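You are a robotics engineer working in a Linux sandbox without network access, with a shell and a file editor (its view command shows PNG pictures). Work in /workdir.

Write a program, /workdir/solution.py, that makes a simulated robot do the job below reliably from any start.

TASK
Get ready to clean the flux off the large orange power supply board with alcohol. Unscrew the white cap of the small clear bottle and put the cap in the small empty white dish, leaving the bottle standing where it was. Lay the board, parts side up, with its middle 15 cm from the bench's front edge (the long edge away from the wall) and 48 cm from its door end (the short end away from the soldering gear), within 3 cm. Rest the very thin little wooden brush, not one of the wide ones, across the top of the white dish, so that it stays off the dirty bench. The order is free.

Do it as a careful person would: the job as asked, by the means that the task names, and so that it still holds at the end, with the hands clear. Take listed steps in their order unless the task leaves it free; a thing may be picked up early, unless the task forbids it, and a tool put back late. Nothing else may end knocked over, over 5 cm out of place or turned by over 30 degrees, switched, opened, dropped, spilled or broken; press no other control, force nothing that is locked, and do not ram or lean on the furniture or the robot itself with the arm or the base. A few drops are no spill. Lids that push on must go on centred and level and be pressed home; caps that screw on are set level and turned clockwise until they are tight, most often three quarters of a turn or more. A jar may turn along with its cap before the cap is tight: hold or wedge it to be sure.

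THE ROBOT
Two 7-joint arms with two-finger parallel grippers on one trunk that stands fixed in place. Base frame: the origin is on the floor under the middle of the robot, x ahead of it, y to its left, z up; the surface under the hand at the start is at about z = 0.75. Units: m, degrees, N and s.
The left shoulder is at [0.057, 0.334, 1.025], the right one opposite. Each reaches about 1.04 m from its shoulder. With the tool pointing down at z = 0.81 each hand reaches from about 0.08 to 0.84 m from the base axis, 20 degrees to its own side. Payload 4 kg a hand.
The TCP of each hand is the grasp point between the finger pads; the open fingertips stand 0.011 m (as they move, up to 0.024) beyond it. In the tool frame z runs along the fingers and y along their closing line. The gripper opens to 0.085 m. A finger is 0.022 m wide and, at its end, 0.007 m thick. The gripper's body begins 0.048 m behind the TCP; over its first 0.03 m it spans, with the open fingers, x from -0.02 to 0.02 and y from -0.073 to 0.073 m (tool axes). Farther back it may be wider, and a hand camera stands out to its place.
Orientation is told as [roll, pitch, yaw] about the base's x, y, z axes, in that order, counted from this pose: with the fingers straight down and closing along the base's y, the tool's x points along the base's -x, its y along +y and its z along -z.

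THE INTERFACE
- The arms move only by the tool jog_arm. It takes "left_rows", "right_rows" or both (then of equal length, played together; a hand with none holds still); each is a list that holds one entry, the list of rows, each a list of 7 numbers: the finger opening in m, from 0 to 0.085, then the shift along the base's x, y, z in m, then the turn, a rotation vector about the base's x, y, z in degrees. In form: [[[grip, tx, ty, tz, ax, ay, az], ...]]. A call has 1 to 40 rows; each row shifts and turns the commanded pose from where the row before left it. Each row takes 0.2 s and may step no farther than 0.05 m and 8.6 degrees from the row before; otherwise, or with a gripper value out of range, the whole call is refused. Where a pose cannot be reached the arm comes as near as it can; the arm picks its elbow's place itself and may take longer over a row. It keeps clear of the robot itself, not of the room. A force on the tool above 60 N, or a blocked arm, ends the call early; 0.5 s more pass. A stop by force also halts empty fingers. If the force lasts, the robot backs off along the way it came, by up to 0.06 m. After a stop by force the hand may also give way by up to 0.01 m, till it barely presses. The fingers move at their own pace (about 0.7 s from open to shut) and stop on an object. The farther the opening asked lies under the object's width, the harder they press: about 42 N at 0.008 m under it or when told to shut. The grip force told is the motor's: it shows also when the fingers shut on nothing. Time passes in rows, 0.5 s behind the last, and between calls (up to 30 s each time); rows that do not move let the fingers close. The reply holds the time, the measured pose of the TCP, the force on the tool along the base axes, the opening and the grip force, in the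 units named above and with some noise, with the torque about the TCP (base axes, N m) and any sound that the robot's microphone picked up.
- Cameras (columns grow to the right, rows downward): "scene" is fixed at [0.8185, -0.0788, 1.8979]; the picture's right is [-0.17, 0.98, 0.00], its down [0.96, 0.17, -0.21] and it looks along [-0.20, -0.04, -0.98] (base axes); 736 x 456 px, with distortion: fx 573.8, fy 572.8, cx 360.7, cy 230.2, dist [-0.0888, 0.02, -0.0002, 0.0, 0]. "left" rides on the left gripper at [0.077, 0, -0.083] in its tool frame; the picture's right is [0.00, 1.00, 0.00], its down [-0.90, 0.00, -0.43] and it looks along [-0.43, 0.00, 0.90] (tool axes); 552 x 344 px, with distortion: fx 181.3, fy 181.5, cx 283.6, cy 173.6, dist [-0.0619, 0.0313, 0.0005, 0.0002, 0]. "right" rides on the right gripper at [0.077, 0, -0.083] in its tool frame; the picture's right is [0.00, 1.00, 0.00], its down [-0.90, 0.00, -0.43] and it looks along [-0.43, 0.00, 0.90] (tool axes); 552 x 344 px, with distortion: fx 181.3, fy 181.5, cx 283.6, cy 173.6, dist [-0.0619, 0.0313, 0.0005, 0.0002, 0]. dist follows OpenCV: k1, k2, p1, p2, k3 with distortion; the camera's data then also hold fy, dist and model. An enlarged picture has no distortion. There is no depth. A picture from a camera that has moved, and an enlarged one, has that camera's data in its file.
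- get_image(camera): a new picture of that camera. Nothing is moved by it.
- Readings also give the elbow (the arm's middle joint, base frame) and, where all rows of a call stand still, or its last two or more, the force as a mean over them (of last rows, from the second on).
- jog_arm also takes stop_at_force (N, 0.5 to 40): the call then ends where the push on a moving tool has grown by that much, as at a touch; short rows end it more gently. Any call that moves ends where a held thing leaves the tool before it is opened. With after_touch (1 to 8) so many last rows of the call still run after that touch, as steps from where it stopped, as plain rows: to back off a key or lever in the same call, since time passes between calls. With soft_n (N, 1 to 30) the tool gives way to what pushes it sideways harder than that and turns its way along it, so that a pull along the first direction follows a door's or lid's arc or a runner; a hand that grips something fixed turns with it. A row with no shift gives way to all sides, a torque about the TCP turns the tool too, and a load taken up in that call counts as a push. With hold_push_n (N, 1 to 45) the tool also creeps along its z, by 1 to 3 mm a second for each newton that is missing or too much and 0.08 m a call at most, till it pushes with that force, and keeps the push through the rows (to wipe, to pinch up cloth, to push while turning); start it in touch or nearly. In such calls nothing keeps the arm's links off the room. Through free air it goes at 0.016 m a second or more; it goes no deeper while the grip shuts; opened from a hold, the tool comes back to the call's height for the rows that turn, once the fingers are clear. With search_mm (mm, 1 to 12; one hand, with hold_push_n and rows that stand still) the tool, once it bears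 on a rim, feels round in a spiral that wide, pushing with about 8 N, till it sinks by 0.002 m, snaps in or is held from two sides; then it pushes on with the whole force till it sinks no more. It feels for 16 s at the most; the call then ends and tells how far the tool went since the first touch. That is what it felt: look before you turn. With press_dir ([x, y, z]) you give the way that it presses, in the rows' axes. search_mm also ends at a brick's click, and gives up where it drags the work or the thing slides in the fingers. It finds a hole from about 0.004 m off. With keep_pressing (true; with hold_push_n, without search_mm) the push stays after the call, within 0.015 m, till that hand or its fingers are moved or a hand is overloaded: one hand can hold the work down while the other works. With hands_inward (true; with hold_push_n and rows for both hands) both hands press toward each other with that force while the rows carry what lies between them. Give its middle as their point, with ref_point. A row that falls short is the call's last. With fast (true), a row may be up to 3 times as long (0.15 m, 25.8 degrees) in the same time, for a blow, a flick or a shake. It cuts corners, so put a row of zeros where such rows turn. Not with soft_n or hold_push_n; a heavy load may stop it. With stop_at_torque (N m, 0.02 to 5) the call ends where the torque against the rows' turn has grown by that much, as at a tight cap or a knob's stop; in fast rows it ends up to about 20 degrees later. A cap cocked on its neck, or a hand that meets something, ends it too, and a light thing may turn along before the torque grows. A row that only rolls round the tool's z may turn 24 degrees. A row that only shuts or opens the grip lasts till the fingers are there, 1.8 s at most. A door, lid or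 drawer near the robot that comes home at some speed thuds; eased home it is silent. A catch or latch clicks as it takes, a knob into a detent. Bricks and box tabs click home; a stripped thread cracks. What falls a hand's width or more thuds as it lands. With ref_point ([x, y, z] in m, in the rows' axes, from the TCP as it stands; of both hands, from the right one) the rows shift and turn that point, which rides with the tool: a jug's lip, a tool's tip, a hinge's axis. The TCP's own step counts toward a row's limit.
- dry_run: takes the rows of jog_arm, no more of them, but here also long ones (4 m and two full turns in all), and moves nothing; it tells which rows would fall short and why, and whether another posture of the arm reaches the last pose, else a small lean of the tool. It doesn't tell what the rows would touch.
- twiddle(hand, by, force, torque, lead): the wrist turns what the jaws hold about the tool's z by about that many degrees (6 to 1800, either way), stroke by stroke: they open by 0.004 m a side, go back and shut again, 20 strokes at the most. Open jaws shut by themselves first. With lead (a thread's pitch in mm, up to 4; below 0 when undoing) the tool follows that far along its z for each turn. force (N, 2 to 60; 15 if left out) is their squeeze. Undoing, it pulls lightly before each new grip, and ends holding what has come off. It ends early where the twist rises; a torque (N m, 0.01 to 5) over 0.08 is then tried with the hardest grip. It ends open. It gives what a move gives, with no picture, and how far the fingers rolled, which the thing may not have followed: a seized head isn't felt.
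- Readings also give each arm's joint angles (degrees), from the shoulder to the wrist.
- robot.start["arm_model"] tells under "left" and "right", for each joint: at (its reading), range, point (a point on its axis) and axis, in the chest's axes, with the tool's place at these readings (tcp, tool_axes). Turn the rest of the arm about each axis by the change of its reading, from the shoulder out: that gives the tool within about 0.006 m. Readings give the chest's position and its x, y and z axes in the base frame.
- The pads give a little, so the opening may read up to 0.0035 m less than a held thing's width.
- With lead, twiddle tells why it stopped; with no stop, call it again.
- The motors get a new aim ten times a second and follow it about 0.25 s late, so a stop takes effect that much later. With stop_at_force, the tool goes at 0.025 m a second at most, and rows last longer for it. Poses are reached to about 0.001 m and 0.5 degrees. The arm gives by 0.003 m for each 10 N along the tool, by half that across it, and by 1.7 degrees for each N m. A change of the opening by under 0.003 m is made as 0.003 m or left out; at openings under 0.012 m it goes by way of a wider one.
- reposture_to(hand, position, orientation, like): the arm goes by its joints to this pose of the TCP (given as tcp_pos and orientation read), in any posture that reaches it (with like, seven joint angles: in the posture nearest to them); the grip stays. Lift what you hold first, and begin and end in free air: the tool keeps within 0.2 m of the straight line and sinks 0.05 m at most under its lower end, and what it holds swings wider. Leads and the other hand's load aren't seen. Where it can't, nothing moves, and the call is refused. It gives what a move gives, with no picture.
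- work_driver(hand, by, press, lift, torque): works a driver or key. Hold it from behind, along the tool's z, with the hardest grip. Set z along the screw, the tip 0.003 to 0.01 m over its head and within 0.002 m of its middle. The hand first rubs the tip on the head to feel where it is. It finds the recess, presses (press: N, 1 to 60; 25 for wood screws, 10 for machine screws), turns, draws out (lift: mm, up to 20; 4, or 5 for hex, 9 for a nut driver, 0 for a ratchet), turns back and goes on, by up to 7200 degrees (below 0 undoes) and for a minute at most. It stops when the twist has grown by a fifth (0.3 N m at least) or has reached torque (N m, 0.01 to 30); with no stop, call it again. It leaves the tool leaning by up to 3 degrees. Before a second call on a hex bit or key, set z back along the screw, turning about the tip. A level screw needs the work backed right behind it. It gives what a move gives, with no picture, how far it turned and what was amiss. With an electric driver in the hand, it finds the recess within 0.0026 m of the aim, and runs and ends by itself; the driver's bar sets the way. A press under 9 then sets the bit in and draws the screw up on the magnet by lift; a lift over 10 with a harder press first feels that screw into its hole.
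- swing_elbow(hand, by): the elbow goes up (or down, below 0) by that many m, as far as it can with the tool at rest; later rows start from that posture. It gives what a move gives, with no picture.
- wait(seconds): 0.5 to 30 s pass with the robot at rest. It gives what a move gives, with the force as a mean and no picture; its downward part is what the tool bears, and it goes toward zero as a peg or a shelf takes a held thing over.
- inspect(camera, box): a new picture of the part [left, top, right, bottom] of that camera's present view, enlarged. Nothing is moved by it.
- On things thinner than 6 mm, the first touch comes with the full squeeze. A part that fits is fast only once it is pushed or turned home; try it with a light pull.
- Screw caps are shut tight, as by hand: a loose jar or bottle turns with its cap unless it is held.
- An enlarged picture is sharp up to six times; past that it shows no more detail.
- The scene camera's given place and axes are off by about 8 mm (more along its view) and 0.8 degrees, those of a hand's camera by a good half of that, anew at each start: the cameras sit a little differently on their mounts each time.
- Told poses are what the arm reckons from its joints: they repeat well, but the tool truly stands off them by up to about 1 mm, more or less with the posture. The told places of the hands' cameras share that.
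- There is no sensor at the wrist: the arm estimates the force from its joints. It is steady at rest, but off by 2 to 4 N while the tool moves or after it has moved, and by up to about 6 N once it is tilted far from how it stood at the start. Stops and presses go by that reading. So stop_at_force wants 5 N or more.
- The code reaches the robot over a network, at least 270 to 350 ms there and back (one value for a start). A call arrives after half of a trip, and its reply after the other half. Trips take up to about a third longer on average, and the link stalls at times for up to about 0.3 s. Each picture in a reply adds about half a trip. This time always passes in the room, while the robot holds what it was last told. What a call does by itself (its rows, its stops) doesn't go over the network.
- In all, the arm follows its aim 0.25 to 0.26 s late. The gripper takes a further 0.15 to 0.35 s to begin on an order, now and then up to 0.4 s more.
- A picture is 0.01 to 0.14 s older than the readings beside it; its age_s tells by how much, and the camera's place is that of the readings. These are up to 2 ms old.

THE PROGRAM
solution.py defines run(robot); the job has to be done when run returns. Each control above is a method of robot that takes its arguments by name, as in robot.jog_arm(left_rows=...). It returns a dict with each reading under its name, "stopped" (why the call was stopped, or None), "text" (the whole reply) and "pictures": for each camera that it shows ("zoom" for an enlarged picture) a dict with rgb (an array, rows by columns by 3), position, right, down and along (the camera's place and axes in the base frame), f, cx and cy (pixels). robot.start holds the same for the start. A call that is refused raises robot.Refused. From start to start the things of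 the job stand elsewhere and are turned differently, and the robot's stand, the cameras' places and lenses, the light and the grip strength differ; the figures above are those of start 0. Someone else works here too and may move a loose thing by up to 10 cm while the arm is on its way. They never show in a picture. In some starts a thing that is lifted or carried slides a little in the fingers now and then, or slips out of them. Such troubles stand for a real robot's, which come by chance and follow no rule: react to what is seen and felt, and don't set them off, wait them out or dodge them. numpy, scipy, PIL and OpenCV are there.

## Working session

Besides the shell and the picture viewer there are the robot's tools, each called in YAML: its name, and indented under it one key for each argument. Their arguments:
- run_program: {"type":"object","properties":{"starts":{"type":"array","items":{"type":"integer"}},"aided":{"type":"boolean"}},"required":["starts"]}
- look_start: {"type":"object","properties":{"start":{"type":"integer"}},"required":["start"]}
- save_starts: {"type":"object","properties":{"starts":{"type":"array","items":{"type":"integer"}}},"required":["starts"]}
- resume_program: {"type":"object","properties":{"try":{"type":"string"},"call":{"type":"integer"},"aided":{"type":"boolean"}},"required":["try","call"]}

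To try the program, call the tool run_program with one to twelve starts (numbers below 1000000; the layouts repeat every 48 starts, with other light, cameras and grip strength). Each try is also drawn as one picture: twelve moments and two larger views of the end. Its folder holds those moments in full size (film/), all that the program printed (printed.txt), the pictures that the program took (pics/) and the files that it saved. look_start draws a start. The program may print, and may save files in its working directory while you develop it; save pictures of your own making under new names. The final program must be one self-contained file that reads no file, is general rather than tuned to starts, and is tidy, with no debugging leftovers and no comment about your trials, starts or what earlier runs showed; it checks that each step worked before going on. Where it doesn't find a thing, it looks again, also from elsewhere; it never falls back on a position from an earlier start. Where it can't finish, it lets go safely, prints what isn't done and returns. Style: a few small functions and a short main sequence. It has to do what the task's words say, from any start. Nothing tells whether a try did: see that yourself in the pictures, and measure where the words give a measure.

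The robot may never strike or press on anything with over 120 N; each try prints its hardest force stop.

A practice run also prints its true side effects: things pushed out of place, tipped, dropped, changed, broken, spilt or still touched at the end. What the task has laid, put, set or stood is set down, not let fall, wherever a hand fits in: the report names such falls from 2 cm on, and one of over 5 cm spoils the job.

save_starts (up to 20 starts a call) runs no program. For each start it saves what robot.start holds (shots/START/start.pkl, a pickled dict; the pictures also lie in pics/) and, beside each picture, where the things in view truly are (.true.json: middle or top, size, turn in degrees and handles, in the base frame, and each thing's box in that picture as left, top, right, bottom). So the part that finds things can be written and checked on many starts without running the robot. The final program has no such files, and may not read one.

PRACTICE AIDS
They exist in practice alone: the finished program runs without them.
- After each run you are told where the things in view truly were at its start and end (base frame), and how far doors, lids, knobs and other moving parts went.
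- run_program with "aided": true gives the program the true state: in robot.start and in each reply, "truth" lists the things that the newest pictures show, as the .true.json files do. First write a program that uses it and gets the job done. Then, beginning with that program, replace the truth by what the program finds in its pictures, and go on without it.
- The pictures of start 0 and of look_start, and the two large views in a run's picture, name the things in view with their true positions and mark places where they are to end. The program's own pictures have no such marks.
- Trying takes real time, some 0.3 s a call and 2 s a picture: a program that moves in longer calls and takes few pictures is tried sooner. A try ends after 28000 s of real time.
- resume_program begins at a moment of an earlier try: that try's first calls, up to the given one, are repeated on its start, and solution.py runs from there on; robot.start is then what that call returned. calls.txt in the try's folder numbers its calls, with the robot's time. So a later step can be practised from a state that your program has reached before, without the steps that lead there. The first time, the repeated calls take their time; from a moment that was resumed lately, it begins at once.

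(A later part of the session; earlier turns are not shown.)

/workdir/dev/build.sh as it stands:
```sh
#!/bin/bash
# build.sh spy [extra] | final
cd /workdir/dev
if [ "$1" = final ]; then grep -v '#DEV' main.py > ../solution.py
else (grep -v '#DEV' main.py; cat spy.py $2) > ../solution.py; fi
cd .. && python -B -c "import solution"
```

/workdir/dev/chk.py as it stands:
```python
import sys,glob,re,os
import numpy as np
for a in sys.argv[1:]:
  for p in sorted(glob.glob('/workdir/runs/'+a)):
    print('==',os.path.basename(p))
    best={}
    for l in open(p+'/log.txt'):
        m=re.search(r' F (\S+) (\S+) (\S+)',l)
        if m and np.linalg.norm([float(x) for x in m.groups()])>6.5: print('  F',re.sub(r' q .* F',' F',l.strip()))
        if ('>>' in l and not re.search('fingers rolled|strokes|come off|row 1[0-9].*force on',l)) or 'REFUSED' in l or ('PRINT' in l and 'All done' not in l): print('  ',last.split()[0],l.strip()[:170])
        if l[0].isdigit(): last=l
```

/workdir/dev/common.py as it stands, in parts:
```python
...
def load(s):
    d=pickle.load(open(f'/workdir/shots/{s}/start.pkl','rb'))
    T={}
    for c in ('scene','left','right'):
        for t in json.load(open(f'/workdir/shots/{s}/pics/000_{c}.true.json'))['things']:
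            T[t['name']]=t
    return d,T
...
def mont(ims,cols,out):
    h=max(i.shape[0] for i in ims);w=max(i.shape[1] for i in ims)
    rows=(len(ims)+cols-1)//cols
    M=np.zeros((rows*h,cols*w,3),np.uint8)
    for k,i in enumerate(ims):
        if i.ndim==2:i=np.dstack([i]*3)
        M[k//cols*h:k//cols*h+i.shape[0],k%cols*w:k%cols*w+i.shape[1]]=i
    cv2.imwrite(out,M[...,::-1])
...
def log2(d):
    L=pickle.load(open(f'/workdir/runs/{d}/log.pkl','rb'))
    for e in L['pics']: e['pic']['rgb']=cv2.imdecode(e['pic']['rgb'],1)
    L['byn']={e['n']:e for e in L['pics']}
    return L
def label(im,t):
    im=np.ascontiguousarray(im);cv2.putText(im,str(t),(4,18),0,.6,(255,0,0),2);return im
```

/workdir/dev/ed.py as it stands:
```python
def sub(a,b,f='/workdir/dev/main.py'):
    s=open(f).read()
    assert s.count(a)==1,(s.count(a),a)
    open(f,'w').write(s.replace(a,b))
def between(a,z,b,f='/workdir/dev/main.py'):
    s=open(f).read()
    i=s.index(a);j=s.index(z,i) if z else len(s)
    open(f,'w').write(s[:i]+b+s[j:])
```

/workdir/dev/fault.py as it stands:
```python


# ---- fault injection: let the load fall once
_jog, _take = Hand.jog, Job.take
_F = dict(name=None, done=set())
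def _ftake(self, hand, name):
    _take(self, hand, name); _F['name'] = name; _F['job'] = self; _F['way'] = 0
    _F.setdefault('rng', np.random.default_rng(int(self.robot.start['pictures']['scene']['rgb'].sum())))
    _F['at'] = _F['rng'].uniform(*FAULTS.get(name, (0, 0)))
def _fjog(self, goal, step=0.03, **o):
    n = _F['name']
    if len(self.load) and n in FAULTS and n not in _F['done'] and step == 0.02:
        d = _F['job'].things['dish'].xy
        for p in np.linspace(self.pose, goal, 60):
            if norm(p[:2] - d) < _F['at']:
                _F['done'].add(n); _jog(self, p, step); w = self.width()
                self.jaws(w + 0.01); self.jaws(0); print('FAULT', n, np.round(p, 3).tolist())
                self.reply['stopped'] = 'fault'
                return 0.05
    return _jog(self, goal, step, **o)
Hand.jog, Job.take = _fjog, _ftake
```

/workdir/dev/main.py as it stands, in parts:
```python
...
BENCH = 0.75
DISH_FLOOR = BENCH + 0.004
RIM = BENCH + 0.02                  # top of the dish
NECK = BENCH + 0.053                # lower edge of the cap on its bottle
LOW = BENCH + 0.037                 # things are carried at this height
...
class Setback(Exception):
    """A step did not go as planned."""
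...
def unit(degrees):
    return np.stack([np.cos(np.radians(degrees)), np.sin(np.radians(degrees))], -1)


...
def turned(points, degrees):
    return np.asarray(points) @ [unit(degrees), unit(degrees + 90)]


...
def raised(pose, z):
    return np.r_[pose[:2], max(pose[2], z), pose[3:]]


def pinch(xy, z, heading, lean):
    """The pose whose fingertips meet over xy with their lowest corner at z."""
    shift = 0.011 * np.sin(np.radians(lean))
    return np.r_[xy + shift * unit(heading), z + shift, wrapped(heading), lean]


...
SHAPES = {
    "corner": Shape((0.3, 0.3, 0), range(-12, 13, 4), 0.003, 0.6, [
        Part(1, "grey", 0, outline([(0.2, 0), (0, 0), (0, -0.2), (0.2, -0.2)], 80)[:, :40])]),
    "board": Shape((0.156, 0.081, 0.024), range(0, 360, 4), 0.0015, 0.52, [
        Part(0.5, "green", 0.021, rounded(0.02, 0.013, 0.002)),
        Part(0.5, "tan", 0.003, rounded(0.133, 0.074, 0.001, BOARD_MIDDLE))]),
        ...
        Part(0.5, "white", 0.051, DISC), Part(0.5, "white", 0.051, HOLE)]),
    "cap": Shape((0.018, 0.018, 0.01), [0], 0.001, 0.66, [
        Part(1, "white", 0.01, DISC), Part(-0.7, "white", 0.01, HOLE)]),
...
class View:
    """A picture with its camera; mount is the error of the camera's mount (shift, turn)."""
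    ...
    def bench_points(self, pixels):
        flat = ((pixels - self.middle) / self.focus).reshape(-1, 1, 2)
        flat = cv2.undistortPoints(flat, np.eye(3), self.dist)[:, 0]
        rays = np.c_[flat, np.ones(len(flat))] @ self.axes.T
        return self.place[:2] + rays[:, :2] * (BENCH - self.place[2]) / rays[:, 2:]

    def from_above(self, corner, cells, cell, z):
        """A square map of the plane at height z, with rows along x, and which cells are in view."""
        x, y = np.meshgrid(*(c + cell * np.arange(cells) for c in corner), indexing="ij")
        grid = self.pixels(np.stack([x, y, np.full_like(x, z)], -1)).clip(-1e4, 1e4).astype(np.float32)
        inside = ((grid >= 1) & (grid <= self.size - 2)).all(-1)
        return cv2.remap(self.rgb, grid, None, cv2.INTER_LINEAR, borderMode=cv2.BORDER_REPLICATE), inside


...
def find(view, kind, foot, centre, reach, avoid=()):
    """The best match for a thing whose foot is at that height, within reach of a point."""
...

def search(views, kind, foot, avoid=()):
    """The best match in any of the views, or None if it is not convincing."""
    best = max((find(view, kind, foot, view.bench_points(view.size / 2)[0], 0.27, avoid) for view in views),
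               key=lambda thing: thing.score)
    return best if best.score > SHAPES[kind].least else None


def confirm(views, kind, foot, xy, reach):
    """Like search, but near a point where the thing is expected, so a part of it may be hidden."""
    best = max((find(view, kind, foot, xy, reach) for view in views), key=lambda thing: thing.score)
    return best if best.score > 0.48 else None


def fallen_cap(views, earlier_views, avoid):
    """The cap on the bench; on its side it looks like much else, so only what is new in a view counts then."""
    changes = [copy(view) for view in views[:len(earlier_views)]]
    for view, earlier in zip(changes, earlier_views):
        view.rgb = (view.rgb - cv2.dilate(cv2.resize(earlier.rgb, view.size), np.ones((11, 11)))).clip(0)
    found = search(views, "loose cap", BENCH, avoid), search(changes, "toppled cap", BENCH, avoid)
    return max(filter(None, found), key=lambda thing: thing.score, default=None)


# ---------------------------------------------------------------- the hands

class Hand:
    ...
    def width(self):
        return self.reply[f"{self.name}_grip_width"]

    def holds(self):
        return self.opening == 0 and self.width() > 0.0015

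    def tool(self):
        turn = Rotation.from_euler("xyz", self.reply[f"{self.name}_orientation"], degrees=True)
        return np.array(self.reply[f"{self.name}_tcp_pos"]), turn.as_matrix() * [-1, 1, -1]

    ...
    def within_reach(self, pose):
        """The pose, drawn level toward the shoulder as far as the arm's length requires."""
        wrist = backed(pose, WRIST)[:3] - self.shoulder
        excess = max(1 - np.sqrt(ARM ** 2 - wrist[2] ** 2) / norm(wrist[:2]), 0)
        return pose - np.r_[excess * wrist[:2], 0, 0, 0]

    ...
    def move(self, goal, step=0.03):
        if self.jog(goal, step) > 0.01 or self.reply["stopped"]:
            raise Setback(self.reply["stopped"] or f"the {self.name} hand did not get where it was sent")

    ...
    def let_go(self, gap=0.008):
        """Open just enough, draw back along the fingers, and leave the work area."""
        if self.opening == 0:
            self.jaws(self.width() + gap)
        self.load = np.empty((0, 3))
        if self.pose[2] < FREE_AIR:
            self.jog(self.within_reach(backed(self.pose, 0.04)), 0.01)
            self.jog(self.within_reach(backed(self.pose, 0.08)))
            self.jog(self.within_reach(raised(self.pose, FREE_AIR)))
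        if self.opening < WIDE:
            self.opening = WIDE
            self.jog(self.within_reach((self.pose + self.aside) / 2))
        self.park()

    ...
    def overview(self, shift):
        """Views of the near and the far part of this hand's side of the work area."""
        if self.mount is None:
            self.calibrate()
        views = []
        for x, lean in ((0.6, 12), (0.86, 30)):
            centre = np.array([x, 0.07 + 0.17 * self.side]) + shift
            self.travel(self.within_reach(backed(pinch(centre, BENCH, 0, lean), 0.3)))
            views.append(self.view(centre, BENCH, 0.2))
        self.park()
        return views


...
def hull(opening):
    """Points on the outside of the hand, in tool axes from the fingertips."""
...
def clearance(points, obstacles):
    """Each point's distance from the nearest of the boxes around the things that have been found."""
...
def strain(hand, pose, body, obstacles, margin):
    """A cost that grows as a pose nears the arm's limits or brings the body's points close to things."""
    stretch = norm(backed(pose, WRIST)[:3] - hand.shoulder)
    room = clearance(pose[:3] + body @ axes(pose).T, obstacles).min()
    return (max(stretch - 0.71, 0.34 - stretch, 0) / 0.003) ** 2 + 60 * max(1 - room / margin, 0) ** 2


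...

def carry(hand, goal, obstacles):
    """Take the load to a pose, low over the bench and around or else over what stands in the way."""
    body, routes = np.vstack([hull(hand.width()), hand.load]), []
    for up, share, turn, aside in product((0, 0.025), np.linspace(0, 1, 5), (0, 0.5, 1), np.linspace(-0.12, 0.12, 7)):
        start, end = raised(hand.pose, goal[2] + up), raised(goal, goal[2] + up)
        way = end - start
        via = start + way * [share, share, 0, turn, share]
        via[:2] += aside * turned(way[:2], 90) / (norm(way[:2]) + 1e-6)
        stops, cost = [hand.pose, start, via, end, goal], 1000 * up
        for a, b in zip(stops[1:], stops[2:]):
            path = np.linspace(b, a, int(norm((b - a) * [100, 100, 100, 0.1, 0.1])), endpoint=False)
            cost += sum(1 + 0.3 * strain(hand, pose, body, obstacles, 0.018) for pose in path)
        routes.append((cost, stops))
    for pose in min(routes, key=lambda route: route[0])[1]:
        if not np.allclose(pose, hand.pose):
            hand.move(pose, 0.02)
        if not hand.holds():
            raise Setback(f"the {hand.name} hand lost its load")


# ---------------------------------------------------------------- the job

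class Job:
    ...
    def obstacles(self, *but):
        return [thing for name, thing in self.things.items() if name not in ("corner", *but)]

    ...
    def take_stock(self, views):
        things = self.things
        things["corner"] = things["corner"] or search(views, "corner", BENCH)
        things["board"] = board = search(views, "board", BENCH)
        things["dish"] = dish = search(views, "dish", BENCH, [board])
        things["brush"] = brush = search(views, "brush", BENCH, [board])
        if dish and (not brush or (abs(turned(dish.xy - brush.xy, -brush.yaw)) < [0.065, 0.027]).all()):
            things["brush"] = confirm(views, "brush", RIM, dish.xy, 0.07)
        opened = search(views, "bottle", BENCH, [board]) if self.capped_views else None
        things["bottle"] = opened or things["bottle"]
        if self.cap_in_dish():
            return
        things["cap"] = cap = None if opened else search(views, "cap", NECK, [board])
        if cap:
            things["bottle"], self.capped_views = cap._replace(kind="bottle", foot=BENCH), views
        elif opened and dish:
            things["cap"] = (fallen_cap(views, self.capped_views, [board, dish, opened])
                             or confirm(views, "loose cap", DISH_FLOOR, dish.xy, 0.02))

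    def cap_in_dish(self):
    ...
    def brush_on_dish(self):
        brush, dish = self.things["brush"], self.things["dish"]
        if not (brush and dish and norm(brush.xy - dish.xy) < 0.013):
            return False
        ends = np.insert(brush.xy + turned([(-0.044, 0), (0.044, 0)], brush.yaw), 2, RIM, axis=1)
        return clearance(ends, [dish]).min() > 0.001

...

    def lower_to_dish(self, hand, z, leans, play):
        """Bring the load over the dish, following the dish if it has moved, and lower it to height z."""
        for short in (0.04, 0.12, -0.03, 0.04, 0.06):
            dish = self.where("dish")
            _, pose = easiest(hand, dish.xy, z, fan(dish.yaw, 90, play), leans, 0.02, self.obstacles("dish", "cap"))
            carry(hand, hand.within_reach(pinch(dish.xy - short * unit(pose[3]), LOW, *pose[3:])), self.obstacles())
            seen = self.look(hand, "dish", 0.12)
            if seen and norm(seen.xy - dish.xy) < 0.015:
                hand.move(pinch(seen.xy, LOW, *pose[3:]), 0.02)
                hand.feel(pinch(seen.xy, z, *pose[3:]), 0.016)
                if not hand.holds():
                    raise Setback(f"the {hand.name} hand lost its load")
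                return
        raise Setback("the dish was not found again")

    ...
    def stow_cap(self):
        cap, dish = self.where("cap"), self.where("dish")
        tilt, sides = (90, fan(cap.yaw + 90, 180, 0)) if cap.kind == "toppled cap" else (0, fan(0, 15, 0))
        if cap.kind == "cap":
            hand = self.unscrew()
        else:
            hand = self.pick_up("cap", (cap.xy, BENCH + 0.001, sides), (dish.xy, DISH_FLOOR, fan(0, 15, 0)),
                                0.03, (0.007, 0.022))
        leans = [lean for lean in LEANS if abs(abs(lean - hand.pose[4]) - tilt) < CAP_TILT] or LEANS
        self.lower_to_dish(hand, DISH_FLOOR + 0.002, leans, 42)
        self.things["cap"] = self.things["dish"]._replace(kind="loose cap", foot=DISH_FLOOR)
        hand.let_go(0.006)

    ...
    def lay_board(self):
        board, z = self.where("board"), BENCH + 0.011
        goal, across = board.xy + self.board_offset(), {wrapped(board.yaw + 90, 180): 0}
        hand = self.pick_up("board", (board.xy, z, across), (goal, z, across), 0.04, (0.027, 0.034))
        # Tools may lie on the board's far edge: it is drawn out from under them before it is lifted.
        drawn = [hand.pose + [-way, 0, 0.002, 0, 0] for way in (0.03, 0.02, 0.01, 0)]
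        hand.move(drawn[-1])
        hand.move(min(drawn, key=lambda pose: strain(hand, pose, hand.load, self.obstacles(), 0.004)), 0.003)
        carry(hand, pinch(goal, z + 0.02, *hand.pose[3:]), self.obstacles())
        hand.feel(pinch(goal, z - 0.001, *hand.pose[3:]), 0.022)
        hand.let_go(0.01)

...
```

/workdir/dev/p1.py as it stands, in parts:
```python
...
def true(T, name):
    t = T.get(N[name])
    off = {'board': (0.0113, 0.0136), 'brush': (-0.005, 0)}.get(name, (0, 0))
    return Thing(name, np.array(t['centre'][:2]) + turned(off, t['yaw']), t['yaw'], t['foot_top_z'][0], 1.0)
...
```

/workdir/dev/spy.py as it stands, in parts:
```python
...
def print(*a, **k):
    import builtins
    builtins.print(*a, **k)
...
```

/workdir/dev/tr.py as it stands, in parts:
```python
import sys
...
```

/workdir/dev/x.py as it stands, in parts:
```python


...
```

run_program:
  starts: [29,31,32,34,35,36]
  aided: true

```text
start 29: the program ran to its end; ended at 383 s after 130 calls; force stops 0; side effects: none; picture: runs/014_start29/film.png
truly, at the start (base frame, m): small clear bottle middle [0.6, 0.05, 0.78], turned -90.0 degrees; cleaning dish middle [0.488, 0.157, 0.76], turned -34.0 degrees; power supply board middle [0.788, -0.114, 0.761], turned 90.0 degrees; workbench front top [0.57, -0.17, 0.75], turned -90.0 degrees; fine flux brush middle [0.637, 0.194, 0.753], turned 27.0 degrees; lid middle [0.6, 0.05, 0.808], turned -90.0 degrees; main circuit board middle [0.908, 0.296, 0.786], turned -92.0 degrees
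truly, at the end (base frame, m): small clear bottle middle [0.599, 0.051, 0.78], turned -90.0 degrees; cleaning dish middle [0.486, 0.154, 0.76], turned -34.0 degrees; power supply board middle [0.788, -0.114, 0.761], turned 90.0 degrees; workbench front top [0.57, -0.17, 0.75], turned -90.0 degrees; fine flux brush middle [0.492, 0.163, 0.773], turned 55.0 degrees; soldering iron middle [0.817, -0.655, 0.789], turned 0.0 degrees; solder reel middle [0.786, -0.728, 0.761], turned 0.0 degrees; iron stand middle [0.829, -0.655, 0.779], turned -90.0 degrees; iron cord middle [0.79, -0.822, 0.755]; brass wool tip cleaner middle [0.89, -0.728, 0.763], turned -90.0 degrees; player top cover middle [0.887, -0.42, 0.765], turned -95.0 degrees; white vape middle [0.934, -0.452, 0.791], turned -76.0 degrees; large cross screwdriver middle [0.824, -0.374, 0.795], turned -178.0 degrees
truly, parts that move: narrow ribbon cable turns from -12 (shut) to 80 (open) degrees: 2 at the start, 2 to 2 on the way, 2 at the end; wide ribbon cable turns from -12 (shut) to 80 (open) degrees: -0 at the start, -0 to -0 on the way, -0 at the end; volume shaft turns from 0 (shut) to 270 (open) degrees: 0 at the start, 0 to 0 on the way, 0 at the end; tweezers leg turns from 0 (shut) to 4 (open) degrees: -0 at the start, -0 to -0 on the way, -0 at the end; meter dial turns from 0 (shut) to 180 (open) degrees: 90 at the start, 90 to 90 on the way, 90 at the end
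FAULT brush [0.486, 0.181, 0.787, -35.0, 0.0]
While resting the brush across the dish: fault
All done.

start 31: the program ran to its end; ended at 361 s after 132 calls; force stops 0; side effects: none; picture: runs/014_start31/film.png
truly, at the start (base frame, m): small clear bottle middle [0.6, 0.1, 0.78], turned -90.0 degrees; cleaning dish middle [0.727, 0.097, 0.76], turned 164.0 degrees; power supply board middle [0.785, -0.09, 0.761], turned 90.0 degrees; workbench front top [0.57, -0.12, 0.75], turned -90.0 degrees; fine flux brush middle [0.569, 0.182, 0.753], turned -27.0 degrees; lid middle [0.6, 0.1, 0.808], turned -90.0 degrees; player front panel middle [0.872, -0.278, 0.789], turned -5.0 degrees
truly, at the end (base frame, m): small clear bottle middle [0.599, 0.1, 0.78], turned -90.0 degrees; cleaning dish middle [0.735, 0.092, 0.76], turned 164.0 degrees; power supply board middle [0.785, -0.09, 0.761], turned 90.0 degrees; workbench front top [0.57, -0.12, 0.75], turned -90.0 degrees; fine flux brush middle [0.748, 0.088, 0.773], turned -16.0 degrees; soldering iron middle [0.817, -0.605, 0.789], turned 0.0 degrees; solder reel middle [0.786, -0.678, 0.761], turned 0.0 degrees; iron stand middle [0.829, -0.605, 0.779], turned -90.0 degrees; iron cord middle [0.79, -0.772, 0.755]; brass wool tip cleaner middle [0.89, -0.678, 0.763], turned -90.0 degrees; desoldering pump middle [0.57, -0.941, 0.759], turned -90.0 degrees
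truly, parts that move: narrow ribbon cable turns from -12 (shut) to 80 (open) degrees: 2 at the start, 2 to 2 on the way, 2 at the end; tweezers leg turns from 0 (shut) to 4 (open) degrees: -0 at the start, -0 to -0 on the way, -0 at the end; wide ribbon cable turns from -12 (shut) to 80 (open) degrees: -0 at the start, -0 to -0 on the way, -0 at the end; volume shaft turns from 0 (shut) to 270 (open) degrees: 0 at the start, 0 to 0 on the way, 0 at the end; meter dial turns from 0 (shut) to 180 (open) degrees: 90 at the start, 90 to 90 on the way, 90 at the end
FAULT brush [0.695, 0.106, 0.788, -16.0, 5.0]
While resting the brush across the dish: fault
All done.

start 32: the program ran to its end; ended at 371 s after 129 calls; force stops 0; side effects: none; picture: runs/014_start32/film.png
truly, at the start (base frame, m): small clear bottle middle [0.65, 0.1, 0.78], turned -90.0 degrees; cleaning dish middle [0.731, 0.258, 0.76], turned 41.0 degrees; power supply board middle [0.917, 0.091, 0.761], turned 90.0 degrees; workbench front top [0.62, -0.12, 0.75], turned -90.0 degrees; fine flux brush middle [0.532, -0.024, 0.753], turned -64.0 degrees; lid middle [0.65, 0.1, 0.808], turned -90.0 degrees
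truly, at the end (base frame, m): small clear bottle middle [0.651, 0.099, 0.78], turned -90.0 degrees; cleaning dish middle [0.733, 0.256, 0.76], turned 41.0 degrees; power supply board middle [0.917, 0.091, 0.761], turned 90.0 degrees; workbench front top [0.62, -0.12, 0.75], turned -90.0 degrees; fine flux brush middle [0.737, 0.252, 0.773], turned -50.0 degrees; soldering iron middle [0.867, -0.605, 0.789], turned 0.0 degrees; solder reel middle [0.836, -0.678, 0.761], turned 0.0 degrees; iron stand middle [0.879, -0.605, 0.779], turned -90.0 degrees; iron cord middle [0.84, -0.772, 0.755]; brass wool tip cleaner middle [0.94, -0.678, 0.763], turned -90.0 degrees; desoldering pump middle [0.62, -0.941, 0.759], turned -90.0 degrees
truly, parts that move: narrow ribbon cable turns from -12 (shut) to 80 (open) degrees: 2 at the start, 2 to 2 on the way, 2 at the end; tweezers leg turns from 0 (shut) to 4 (open) degrees: -0 at the start, -0 to -0 on the way, -0 at the end; wide ribbon cable turns from -12 (shut) to 80 (open) degrees: -0 at the start, -0 to -0 on the way, -0 at the end; meter dial turns from 0 (shut) to 180 (open) degrees: 90 at the start, 90 to 90 on the way, 90 at the end
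FAULT brush [0.685, 0.269, 0.787, -52.136, 0.0]
While resting the brush across the dish: fault
All done.

start 34: the program ran to its end; ended at 396 s after 151 calls; force stops 0; side effects: none; picture: runs/014_start34/film.png
truly, at the start (base frame, m): small clear bottle middle [0.7, 0.1, 0.78], turned -90.0 degrees; cleaning dish middle [0.788, 0.285, 0.76], turned 67.0 degrees; power supply board middle [0.935, 0.034, 0.761], turned 90.0 degrees; workbench front top [0.67, -0.12, 0.75], turned -90.0 degrees; fine flux brush middle [0.609, 0.227, 0.753], turned 179.0 degrees; lid middle [0.7, 0.1, 0.808], turned -90.0 degrees
truly, at the end (base frame, m): small clear bottle middle [0.701, 0.099, 0.78], turned -90.0 degrees; cleaning dish middle [0.797, 0.282, 0.76], turned 67.0 degrees; power supply board middle [0.935, 0.034, 0.761], turned 90.0 degrees; workbench front top [0.67, -0.12, 0.75], turned -90.0 degrees; fine flux brush middle [0.8, 0.279, 0.773], turned 158.0 degrees; soldering iron middle [0.917, -0.605, 0.789], turned 0.0 degrees; solder reel middle [0.886, -0.678, 0.761], turned 0.0 degrees; iron stand middle [0.929, -0.605, 0.779], turned -90.0 degrees; iron cord middle [0.89, -0.772, 0.755]; desoldering pump middle [0.67, -0.941, 0.759], turned -90.0 degrees
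truly, parts that move: narrow ribbon cable turns from -12 (shut) to 80 (open) degrees: 2 at the start, 2 to 2 on the way, 2 at the end; tweezers leg turns from 0 (shut) to 4 (open) degrees: -0 at the start, -0 to -0 on the way, -0 at the end; wide ribbon cable turns from -12 (shut) to 80 (open) degrees: -0 at the start, -0 to -0 on the way, -0 at the end; meter dial turns from 0 (shut) to 180 (open) degrees: 90 at the start, 90 to 90 on the way, 90 at the end; disc tray slides from 0 (shut) to 90 (open) mm: 0 at the start, 0 to 0 on the way, 0 at the end; volume shaft turns from 0 (shut) to 270 (open) degrees: 0 at the start, 0 to 0 on the way, 0 at the end
While resting the brush across the dish: the brush is not where the survey showed it
FAULT brush [0.765, 0.293, 0.788, -23.0, 5.0]
While resting the brush across the dish: fault
All done.

start 35: the program ran to its end; ended at 350 s after 132 calls; force stops 0; side effects: none; picture: runs/014_start35/film.png
truly, at the start (base frame, m): small clear bottle middle [0.65, 0.1, 0.78], turned -90.0 degrees; cleaning dish middle [0.701, 0.33, 0.76], turned 174.0 degrees; power supply board middle [0.887, 0.136, 0.761], turned 90.0 degrees; workbench front top [0.62, -0.12, 0.75], turned -90.0 degrees; fine flux brush middle [0.72, 0.221, 0.753], turned -144.0 degrees; lid middle [0.65, 0.1, 0.808], turned -90.0 degrees
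truly, at the end (base frame, m): small clear bottle middle [0.65, 0.1, 0.78], turned -90.0 degrees; cleaning dish middle [0.708, 0.329, 0.76], turned 174.0 degrees; power supply board middle [0.887, 0.136, 0.761], turned 90.0 degrees; workbench front top [0.62, -0.12, 0.75], turned -90.0 degrees; fine flux brush middle [0.712, 0.328, 0.773], turned 173.0 degrees; soldering iron middle [0.867, -0.605, 0.789], turned 0.0 degrees; solder reel middle [0.836, -0.678, 0.761], turned 0.0 degrees; iron stand middle [0.879, -0.605, 0.779], turned -90.0 degrees; iron cord middle [0.84, -0.772, 0.755]; lid middle [0.707, 0.329, 0.759], turned 79.0 degrees; brass wool tip cleaner middle [0.94, -0.678, 0.763], turned -90.0 degrees; desoldering pump middle [0.62, -0.941, 0.759], turned -90.0 degrees
truly, parts that move: narrow ribbon cable turns from -12 (shut) to 80 (open) degrees: 2 at the start, 2 to 2 on the way, 2 at the end; tweezers leg turns from 0 (shut) to 4 (open) degrees: -0 at the start, -0 to -0 on the way, -0 at the end; wide ribbon cable turns from -12 (shut) to 80 (open) degrees: -0 at the start, -0 to -0 on the way, -0 at the end; meter dial turns from 0 (shut) to 180 (open) degrees: 90 at the start, 90 to 90 on the way, 90 at the end; disc tray slides from 0 (shut) to 90 (open) mm: 0 at the start, 0 to 0 on the way, 0 at the end
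FAULT brush [0.681, 0.332, 0.787, -6.0, 0.0]
While resting the brush across the dish: fault
All done.

start 36: the program ran to its end; ended at 372 s after 131 calls; force stops 0; side effects: none; picture: runs/014_start36/film.png
truly, at the start (base frame, m): small clear bottle middle [0.65, 0.05, 0.78], turned -90.0 degrees; cleaning dish middle [0.88, 0.158, 0.76], turned -145.0 degrees; power supply board middle [0.846, -0.019, 0.761], turned 90.0 degrees; workbench front top [0.62, -0.17, 0.75], turned -90.0 degrees; fine flux brush middle [0.567, -0.04, 0.753], turned 4.0 degrees; lid middle [0.65, 0.05, 0.808], turned -90.0 degrees
truly, at the end (base frame, m): small clear bottle middle [0.649, 0.051, 0.78], turned -92.0 degrees; cleaning dish middle [0.88, 0.158, 0.76], turned -145.0 degrees; power supply board middle [0.846, -0.019, 0.761], turned 90.0 degrees; workbench front top [0.62, -0.17, 0.75], turned -90.0 degrees; fine flux brush middle [0.882, 0.149, 0.773], turned -52.0 degrees; soldering iron middle [0.867, -0.655, 0.789], turned 0.0 degrees; solder reel middle [0.836, -0.728, 0.761], turned 0.0 degrees; iron stand middle [0.879, -0.655, 0.779], turned -90.0 degrees; iron cord middle [0.84, -0.822, 0.755]; brass wool tip cleaner middle [0.94, -0.728, 0.763], turned -90.0 degrees
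truly, parts that move: narrow ribbon cable turns from -12 (shut) to 80 (open) degrees: 2 at the start, 2 to 2 on the way, 2 at the end; wide ribbon cable turns from -12 (shut) to 80 (open) degrees: -0 at the start, -0 to -0 on the way, -0 at the end; volume shaft turns from 0 (shut) to 270 (open) degrees: 0 at the start, 0 to 0 on the way, 0 at the end; tweezers leg turns from 0 (shut) to 4 (open) degrees: -0 at the start, -0 to -0 on the way, -0 at the end; front ribbon cable turns from -12 (shut) to 80 (open) degrees: -0 at the start, -0 to -0 on the way, -0 at the end
FAULT brush [0.864, 0.174, 0.793, -49.0, 35.0]
While resting the brush across the dish: fault
All done.
```

```bash
cd /workdir/dev && python chk.py '014*' | cut -c1-80 | grep -vE "PRINT"; SKIP=cap python tr.py '014*'; sed -n '/^9[0-9] /,/^11[3] /p' ../runs/014_start31/log.txt | sed -n '/^100/,$p' | grep -vE "repo|find (bottle|board)" | sed 's/ q .* F/ F/; s/reach//' | cut -c1-110
```

```text
== 014_start29
   107 >> stopped in row 5 (right hand): the force on the tool changed by as muc
== 014_start31
== 014_start32
== 014_start34
   128 >> stopped in row 4 (left hand): the force on the tool changed by as much
== 014_start35
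   109 >> stopped in row 4 (left hand): the force on the tool changed by as much
== 014_start36
  F 74 repo r t221 [0.6498, -0.62, 1.05] h-25.2 l50.1 r0.0 F 1 6 -4 g0.0853/0
== 014_start29
  dish 4:488 157 760 y-34 t0 | 112:486 154 760 y-34 t0
  brush 4:637 194 753 y27 t0 | 93:493 177 773 y-35 t0 | 112:470 133 789 y55 t1 | 122:492 163 773 y55 t0
== 014_start31
  dish 4:727 97 760 y164 t0 | 114:735 92 760 y164 t0
  brush 4:569 182 753 y-27 t0 | 84:695 106 789 y-16 t0 | 95:700 104 773 y-16 t0 | 114:702 104 800 y-16 t0 | 124:748 88 773 y-16 t0
== 014_start32
  brush 4:532 -24 753 y-64 t0 | 93:689 263 772 y-53 t23 | 111:708 284 799 y-50 t17 | 121:737 252 773 y-50 t0
== 014_start34
  dish 4:788 285 760 y67 t0 | 133:797 282 760 y67 t0
  brush 4:609 227 753 y179 t0 | 78:597 177 753 y180 t0 | 103:745 301 789 y157 t2 | 114:760 294 773 y157 t0 | 133:754 297 795 y158 t1 | 143:800 279 773 y158 t0
== 014_start35
  dish 4:701 330 760 y174 t0 | 114:708 329 760 y174 t0
  brush 4:720 221 753 y-144 t0 | 84:656 334 789 y174 t0 | 95:677 332 773 y174 t0 | 114:665 333 791 y173 t0 | 124:712 328 773 y173 t0
== 014_start36
  brush 4:567 -40 753 y4 t0 | 84:856 183 788 y-49 t0 | 95:854 203 766 y-53 t91 | 113:857 183 798 y-49 t90 | 123:882 149 773 y-52 t0
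```

```bash
cd /workdir/dev && cat > st.py <<'E'
import sys,glob,pickle,os,numpy as np
S={}
for a in sys.argv[1:]:
  for p in sorted(glob.glob('../runs/'+a)):
    F=pickle.load(open(p+'/log.pkl','rb'))['finds'];i=0
    while i<len(F):
        j=i
        while j<len(F) and (F[j]['name'],F[j]['foot'],F[j]['reach'])==(F[i]['name'],F[i]['foot'],F[i]['reach']) and (j==i or F[i]['reach']!=.02):j+=1
        S.setdefault((F[i]['name'],round(F[i]['foot'],3),F[i]['reach']),[]).append((round(max(f['got'][-1] for f in F[i:j]),2),os.path.basename(p).replace('start','')+':%d'%F[j-1]['n']));i=j
for k,v in sorted(S.items()):print(k,len(v),'med',np.median([x[0] for x in v]),' '.join('%.2f@%s'%x for x in sorted(v)[:6]))
E
python st.py '009*' '01[0-4]*'
```

```text
('board', 0.75, 0.02) 42 med 0.7 0.62@011_16:106 0.63@011_23:107 0.65@009_37:103 0.65@011_11:107 0.66@009_0:104 0.66@010_5:106
('board', 0.75, 0.27) 154 med 0.73 0.67@011_16:73 0.68@009_37:71 0.68@011_16:101 0.68@011_16:31 0.69@011_11:102 0.69@013_22:100
('bottle', 0.75, 0.27) 118 med 0.94 0.47@012_21:71 0.48@012_14:71 0.90@011_54:101 0.91@009_0:99 0.91@011_54:129 0.91@011_54:73
('brush', 0.75, 0.02) 74 med 0.86 0.00@011_15:78 0.00@013_22:105 0.00@014_34:78 0.41@010_10:78 0.69@009_37:74 0.69@011_16:76
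('brush', 0.75, 0.27) 154 med 0.775 0.50@014_36:102 0.58@009_37:98 0.59@014_34:150 0.62@009_37:123 0.62@011_5:129 0.63@013_22:147
('brush', 0.77, 0.02) 12 med 0.775 0.69@014_31:105 0.69@014_31:107 0.69@014_36:107 0.73@014_36:105 0.76@014_29:103 0.77@014_32:105
('brush', 0.77, 0.07) 57 med 0.75 0.49@014_36:102 0.61@014_34:150 0.62@009_37:98 0.63@014_36:130 0.64@009_37:123 0.65@014_32:100
('cap', 0.75, 0.02) 8 med 0.965 0.95@009_4:73 0.95@012_13:77 0.95@012_19:76 0.96@009_4:75 0.97@012_19:74 0.98@012_13:75
('cap', 0.75, 0.27) 13 med 0.59 0.56@012_27:102 0.56@012_27:112 0.56@012_27:122 0.58@012_27:132 0.58@012_27:142 0.58@012_27:152
('cap', 0.754, 0.018) 13 med 0.22 0.20@012_24:72 0.21@012_13:72 0.22@012_27:102 0.22@012_27:112 0.22@012_27:132 0.22@012_27:142
('cap', 0.803, 0.02) 152 med 0.89 0.50@012_14:83 0.57@012_14:43 0.60@014_36:43 0.66@013_22:41 0.67@010_7:43 0.70@010_8:43
('cap', 0.803, 0.27) 38 med 0.94 0.72@013_22:31 0.81@011_54:31 0.85@014_35:31 0.87@013_26:31 0.87@013_33:31 0.88@009_0:31
('corner', 0.75, 0.27) 36 med 0.915 0.69@011_15:31 0.78@012_19:31 0.80@014_29:31 0.87@009_0:31 0.87@011_54:31 0.89@010_7:31
('dish', 0.75, 0.12) 69 med 0.92 0.67@010_52:56 0.69@009_4:81 0.76@009_37:82 0.76@011_54:84 0.77@009_4:108 0.78@010_2:56
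('dish', 0.75, 0.27) 154 med 0.94 0.76@011_100:129 0.77@011_100:101 0.80@009_4:149 0.80@010_52:126 0.80@010_52:153 0.81@009_4:124
('loose cap', 0.75, 0.02) 8 med 0.96 0.57@013_22:75 0.60@013_22:77 0.95@013_28:77 0.96@013_26:75 0.96@013_26:77 0.96@013_33:75
('loose cap', 0.75, 0.27) 4 med 0.935 0.72@013_22:72 0.93@013_26:72 0.94@013_33:72 0.96@013_28:72
```

```bash
cd /workdir/dev && grep -hE "find cap" ../runs/013_start22/log.txt ../runs/012_start14/log.txt | head -22 | sed 's/foot.*yaw 0//' | tr -s ' ' | tr '\n' ';'; python - <<'E'
from common import *
from main import *
from p1 import true
ims=[]
for d,ns in (('013_start22',(14,16,29,31,41)),('012_start14',(43,83)),('014_start36',(43,)),('010_start7',(43,)),('011_start54',(14,29))):
    L=log2(d);M={f['n']:f['mount'] for f in L['finds']}
    for n in ns:
        e=L['byn'][n];t=true(L['byn'][4]['T'],'cap');v=View(e['pic'],M[n])
        ims.append(label(v.from_above(t.xy-.025,200,.00025,.813)[0].astype(np.uint8),d[9:]+':%d'%n))
mont(ims,6,'m0.png')
ims=[]
for d in ('011_start15','012_start19'):
    L=log2(d);ims.append(L['byn'][14]['pic']['rgb'])
mont(ims,2,'m1.png')
E
```

```text
 find cap pic 14 score 0.65 err [-1. -0.5]; find cap pic 29 score 0.72 err [-0.3 -1.1]; find cap pic 31 score 0.48 err [ 234.4 -416.7]; find cap pic 34 score 0.97 err [ 2.7 -1.4]; find cap pic 36 score 0.97 err [3. 0.3]; find cap pic 41 score 0.66 err [-1. -0.1]; find cap pic 43 score 0.79 err [-1.3 0.3]; find cap pic 14 score 0.93 err [-0.8 -0.9]; find cap pic 16 score 0.47 err [274.1 263.1]; find cap pic 29 score 0.52 err [-0.4 -0.4]; find cap pic 34 score 0.86 err [ 0.2 -0.6]; find cap pic 36 score 0.93 err [ 1.6 -0.3]; find cap pic 41 score 0.77 err [-1.1 -0.3]; find cap pic 43 score 0.57 err [-1.4 -0.9]; find cap pic 64 score 0.95 err [-0.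 -2.7]; find cap pic 66 score 0.47 err [193.5 271.7]; find cap pic 74 score 0.90 err [3. 0.3]; find cap pic 76 score 0.92 err [4.3 1.3]; find cap pic 81 score 0.86 err [-2.3 0.3]; find cap pic 83 score 0.50 err [ 3.3 -2.7];
```

View /workdir/dev/m0.png

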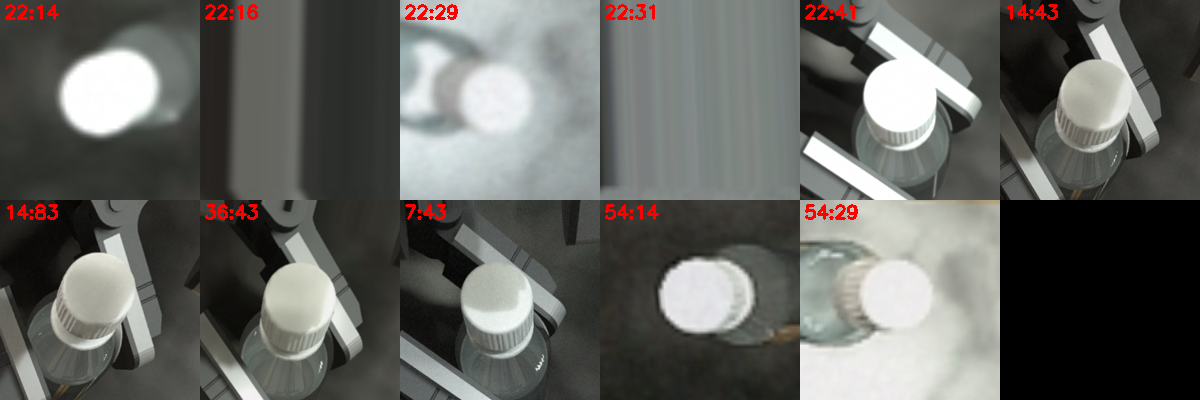

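View /workdir/dev/m1.png

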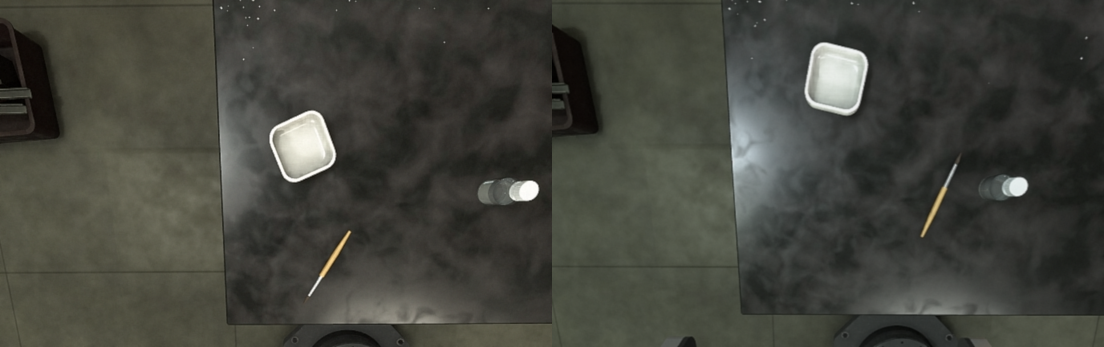

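```bash
cd /workdir/dev && python - <<'E'
from ed import *
sub('''def confirm(views, kind, foot, xy, reach):
    """Like search, but near a point where the thing is expected, so a part of it may be hidden."""
    best = max((find(view, kind, foot, xy, reach) for view in views), key=lambda thing: thing.score)
    return best if best.score > 0.48 else None
''','''def confirm(views, kind, foot, xy, reach, avoid=()):
    """Like search, but near where the thing is expected: the smaller the reach, the weaker a match will do."""
    best = max((find(view, kind, foot, xy, reach, avoid) for view in views), key=lambda thing: thing.score)
    return best if best.score > 0.38 + 1.5 * reach else None
''')
sub('confirm(views, "brush", RIM, dish.xy, 0.07)','confirm(views, "brush", RIM, dish.xy, 0.06, [board]) or brush')
sub('[0], 0.001, 0.66, [','[0], 0.001, 0.6, [')
sub('((0.6, 12), (0.86, 30))','((0.58, 12), (0.85, 30))')
between('def carry(','# ---------------------------------------------------------------- the job','')
sub('''    def lower_to_dish(''','''    def over_bench(self, xy):
        """The nearest point that is safely inside the bench's front edge and door end."""
        corner = self.things["corner"]
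        return np.array([max(xy[0], corner.xy[0] + 0.05), min(xy[1], corner.xy[1] - 0.05)]) if corner else xy

    def carry(self, hand, goal):
        """Take the load to a pose, low over the bench and around or else over what stands in the way."""
        body, routes = np.vstack([hull(hand.width()), hand.load]), []
        for up, share, turn, aside in product((0, 0.025), np.linspace(0, 1, 5), (0, 0.5, 1), np.arange(-3, 4) * 0.04):
            start, end = raised(hand.pose, goal[2] + up), raised(goal, goal[2] + up)
            way = end - start
            via = start + way * [share, share, 0, turn, share]
            via[:2] = self.over_bench(via[:2] + aside * turned(way[:2], 90) / (norm(way[:2]) + 1e-6))
            stops, cost = [start, via, end, goal], 1000 * up
            for a, b in zip(stops, stops[1:]):
                path = np.linspace(b, a, int(norm((b - a) * [100, 100, 100, 0.1, 0.1])), endpoint=False)
                cost += sum(1 + 0.3 * strain(hand, pose, body, self.obstacles(), 0.018) for pose in path)
            routes.append((cost, stops))
        for pose in min(routes, key=lambda route: route[0])[1]:
            if not np.allclose(pose, hand.pose):
                hand.move(pose, 0.02)
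            hand.check_load()

    def lower_to_dish(''')
sub('''            carry(hand, hand.within_reach(pinch(dish.xy - short * unit(pose[3]), LOW, *pose[3:])), self.obstacles())
''','''            lookout = pinch(self.over_bench(dish.xy - short * unit(pose[3])), LOW, *pose[3:])
            self.carry(hand, hand.within_reach(lookout))
''')
sub('''                if not hand.holds():
                    raise Setback(f"the {hand.name} hand lost its load")
                return
''','''                return hand.check_load()
''')
sub('carry(hand, pinch(goal, z + 0.02, *hand.pose[3:]), self.obstacles())','self.carry(hand, pinch(goal, z + 0.02, *hand.pose[3:]))')
sub('''    def tool(self):''','''    def check_load(self):
        if not self.holds():
            raise Setback(f"the {self.name} hand lost its load")

    def tool(self):''')
E
cat > t7.py <<'E'
import glob,sys,time
from common import *
from main import *
from p1 import true,N,R
cv2.setNumThreads(1)
def one(d):
    L=log2(d)
    F=[f for f in L['finds'] if f['name']=='dish' and f['reach']>.2]
    V=[[View(L['byn'][f['n']]['pic'],f['mount']) for f in F[k:k+4]] for k in (0,4)]
    T={}
    for f in F[:4]:T.update(L['byn'][f['n']]['T'])
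    dish=true(T,'dish')
    o=[max(find(v,'loose cap',DISH_FLOOR,dish.xy,.02).score for v in W) for W in V]
    o.append(max(find(View(L['byn'][f['n']]['pic'],f['mount']),'dish',BENCH,f['centre'],.12,[dish]).score for f in L['finds'] if f['reach']==.12))
    o.append(max(find(v,'corner',BENCH,v.bench_points(v.size/2)[0],.27).score for v in V[0][1:]))
    o.append(max(find(v,'cap',NECK,v.bench_points(v.size/2)[0],.27,[true(T,'board'),true(T,'bottle')]).score for v in V[0]))
    o.append(max(find(v,'dish',BENCH,v.bench_points(v.size/2)[0],.27,[true(T,'board'),dish]).score for v in V[0]))
    return o
from multiprocessing import Pool
print(np.percentile(Pool(2).map(one,[os.path.basename(p) for a in sys.argv[1:] for p in sorted(glob.glob('../runs/'+a))],1),[0,10,50,90,100],axis=0).round(2).T)
E
export OMP_NUM_THREADS=1 OPENBLAS_NUM_THREADS=1; python t7.py '01[014]*'; python p2.py | sed 's/ st / /g' | grep -E "c  [0-6]|c -|0.7[2-9]|^(10|22|29|21|20|25) "
```

```text
[[0.18 0.19 0.3  0.33 0.36]
 [0.42 0.68 0.85 0.91 0.92]
 [0.28 0.31 0.34 0.49 0.56]
 [0.49 0.51 0.53 0.6  0.63]
 [0.42 0.44 0.47 0.53 0.56]
 [0.47 0.48 0.54 0.59 0.6 ]]
0 |     l2/0 0.602 0.51 c  8 z 73 |     l2/0 0.552 0.50 c  1 z 37 |    l0/15 0.704 0.60 c 32 z 33 t11
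4 |  l-31/50 0.728 0.66 c  8 z 73 |  l-43/60 0.705 0.67 c 17 z 46 |    r0/25 0.706 0.52 c 40 z 35 t13
10 |   l-49/0 0.689 0.53 c  8 z 73 |   l-49/0 0.709 0.53 c 17 z 37 |    l0/30 0.711 0.65 c 27 z 36 t12
12 |   l27/30 0.728 0.66 c  8 z 73 |   l27/30 0.711 0.60 c 16 z 42 |    r0/30 0.712 0.49 c 39 z 36 t12
20 |    l12/0 0.711 0.62 c  8 z 73 |   l-78/0 0.650 0.59 c  3 z 37 |    l0/35 0.710 0.63 c 18 z 37 t10
21 |     l7/0 0.666 0.56 c  8 z 73 |     l7/0 0.599 0.56 c 14 z 37 |    l0/30 0.712 0.61 c 17 z 36 t11
22 |     l8/0 0.647 0.50 c  8 z 73 |     l8/0 0.572 0.50 c 17 z 37 |    l0/30 0.710 0.58 c 24 z 36 t11
25 |   l-14/0 0.647 0.58 c  8 z 73 |  l-14/10 0.608 0.50 c  9 z 38 |    l0/35 0.705 0.56 c 33 z 37 t14
27 |    l2/30 0.712 0.66 c  7 z 73 |    l2/30 0.712 0.57 c 17 z 42 |    r0/45 0.707 0.41 c  3 z 63 t17
29 |   l-34/0 0.622 0.47 c  8 z 73 |   l-34/0 0.597 0.47 c 17 z 37 |    r0/10 0.700 0.52 c 68 z 32 t13
37 |   l-9/35 0.728 0.67 c  8 z 73 |    r3/55 0.707 0.60 c 13 z 46 |    r0/40 0.705 0.45 c  0 z 38 t10
```

```bash
cd /workdir/dev && python - <<'E'
from ed import *
between('def fallen_cap(','# ---------------------------------------------------------------- the hands','''def loose_cap(views, earlier_views, dish, avoid):
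    """The cap in the dish or on the bench. On its side it looks like much else, so only changes count then."""
    changes = [copy(view) for view in views[:len(earlier_views)]]
    for view, earlier in zip(changes, earlier_views):
        view.rgb = (view.rgb - cv2.dilate(cv2.resize(earlier.rgb, view.size), np.ones((11, 11)))).clip(0)
    return best_of([confirm(views, "loose cap", DISH_FLOOR, dish.xy, 0.02),
                    search(views, "loose cap", BENCH, [dish, *avoid]),
                    search(changes, "toppled cap", BENCH, [dish, *avoid])])


''')
between('def search(','def loose_cap','''def best_of(matches, least=0):
    return max((match for match in matches if match and match.score > least), key=lambda m: m.score, default=None)


def search(views, kind, foot, avoid=()):
    """The best match in any of the views, or None if it is not convincing."""
    matches = [find(view, kind, foot, view.bench_points(view.size / 2)[0], 0.27, avoid) for view in views]
    return best_of(matches, SHAPES[kind].least)


def confirm(views, kind, foot, xy, reach, avoid=()):
    """Like search, but near where the thing is expected: the smaller the reach, the weaker a match will do."""
    return best_of([find(view, kind, foot, xy, reach, avoid) for view in views], 0.38 + 1.5 * reach)


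''')
sub('''            things["cap"] = (fallen_cap(views, self.capped_views, [board, dish, opened])
                             or confirm(views, "loose cap", DISH_FLOOR, dish.xy, 0.02))
''','''            things["cap"] = loose_cap(views, self.capped_views, dish, [board, opened])
''')
sub('''        self.things["cap"] = self.things["dish"]._replace(kind="loose cap", foot=DISH_FLOOR)
''','')
sub('range(-12, 13, 4), 0.003, 0.6,','range(-12, 13, 4), 0.003, 0.68,')
sub('[0], 0.001, 0.6, [','[0], 0.001, 0.63, [')
sub('dish.xy) < 0.013)','dish.xy) < 0.012)')
sub('''FREE_AIR)))
        hand.opening = opening
''','''FREE_AIR)))
        if hand.reply["stopped"]:
            raise Setback(hand.reply["stopped"])
        hand.opening = opening
''')
E
(cat fault.py; cat <<'E'
FAULTS = {}
_l2d = Job.lower_to_dish
def _fl(self, hand, *a):
    d = self.things['dish']; rng = _F['rng']
    for _ in range(50):
        xy = d.xy + rng.uniform(.05, .1) * unit(rng.uniform(0, 360))
        if np.allclose(xy, self.over_bench(xy)) and clearance(np.array([[*xy, BENCH]]), self.obstacles('dish', 'cap')) > .04: break
    self.things['dish'] = d._replace(xy=xy); print('SHIFT', np.round(xy - d.xy, 3))
    return _l2d(self, hand, *a)
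Job.lower_to_dish = _fl
E
) > x.py; ./build.sh spy x.py
```

```text
(no output)
```

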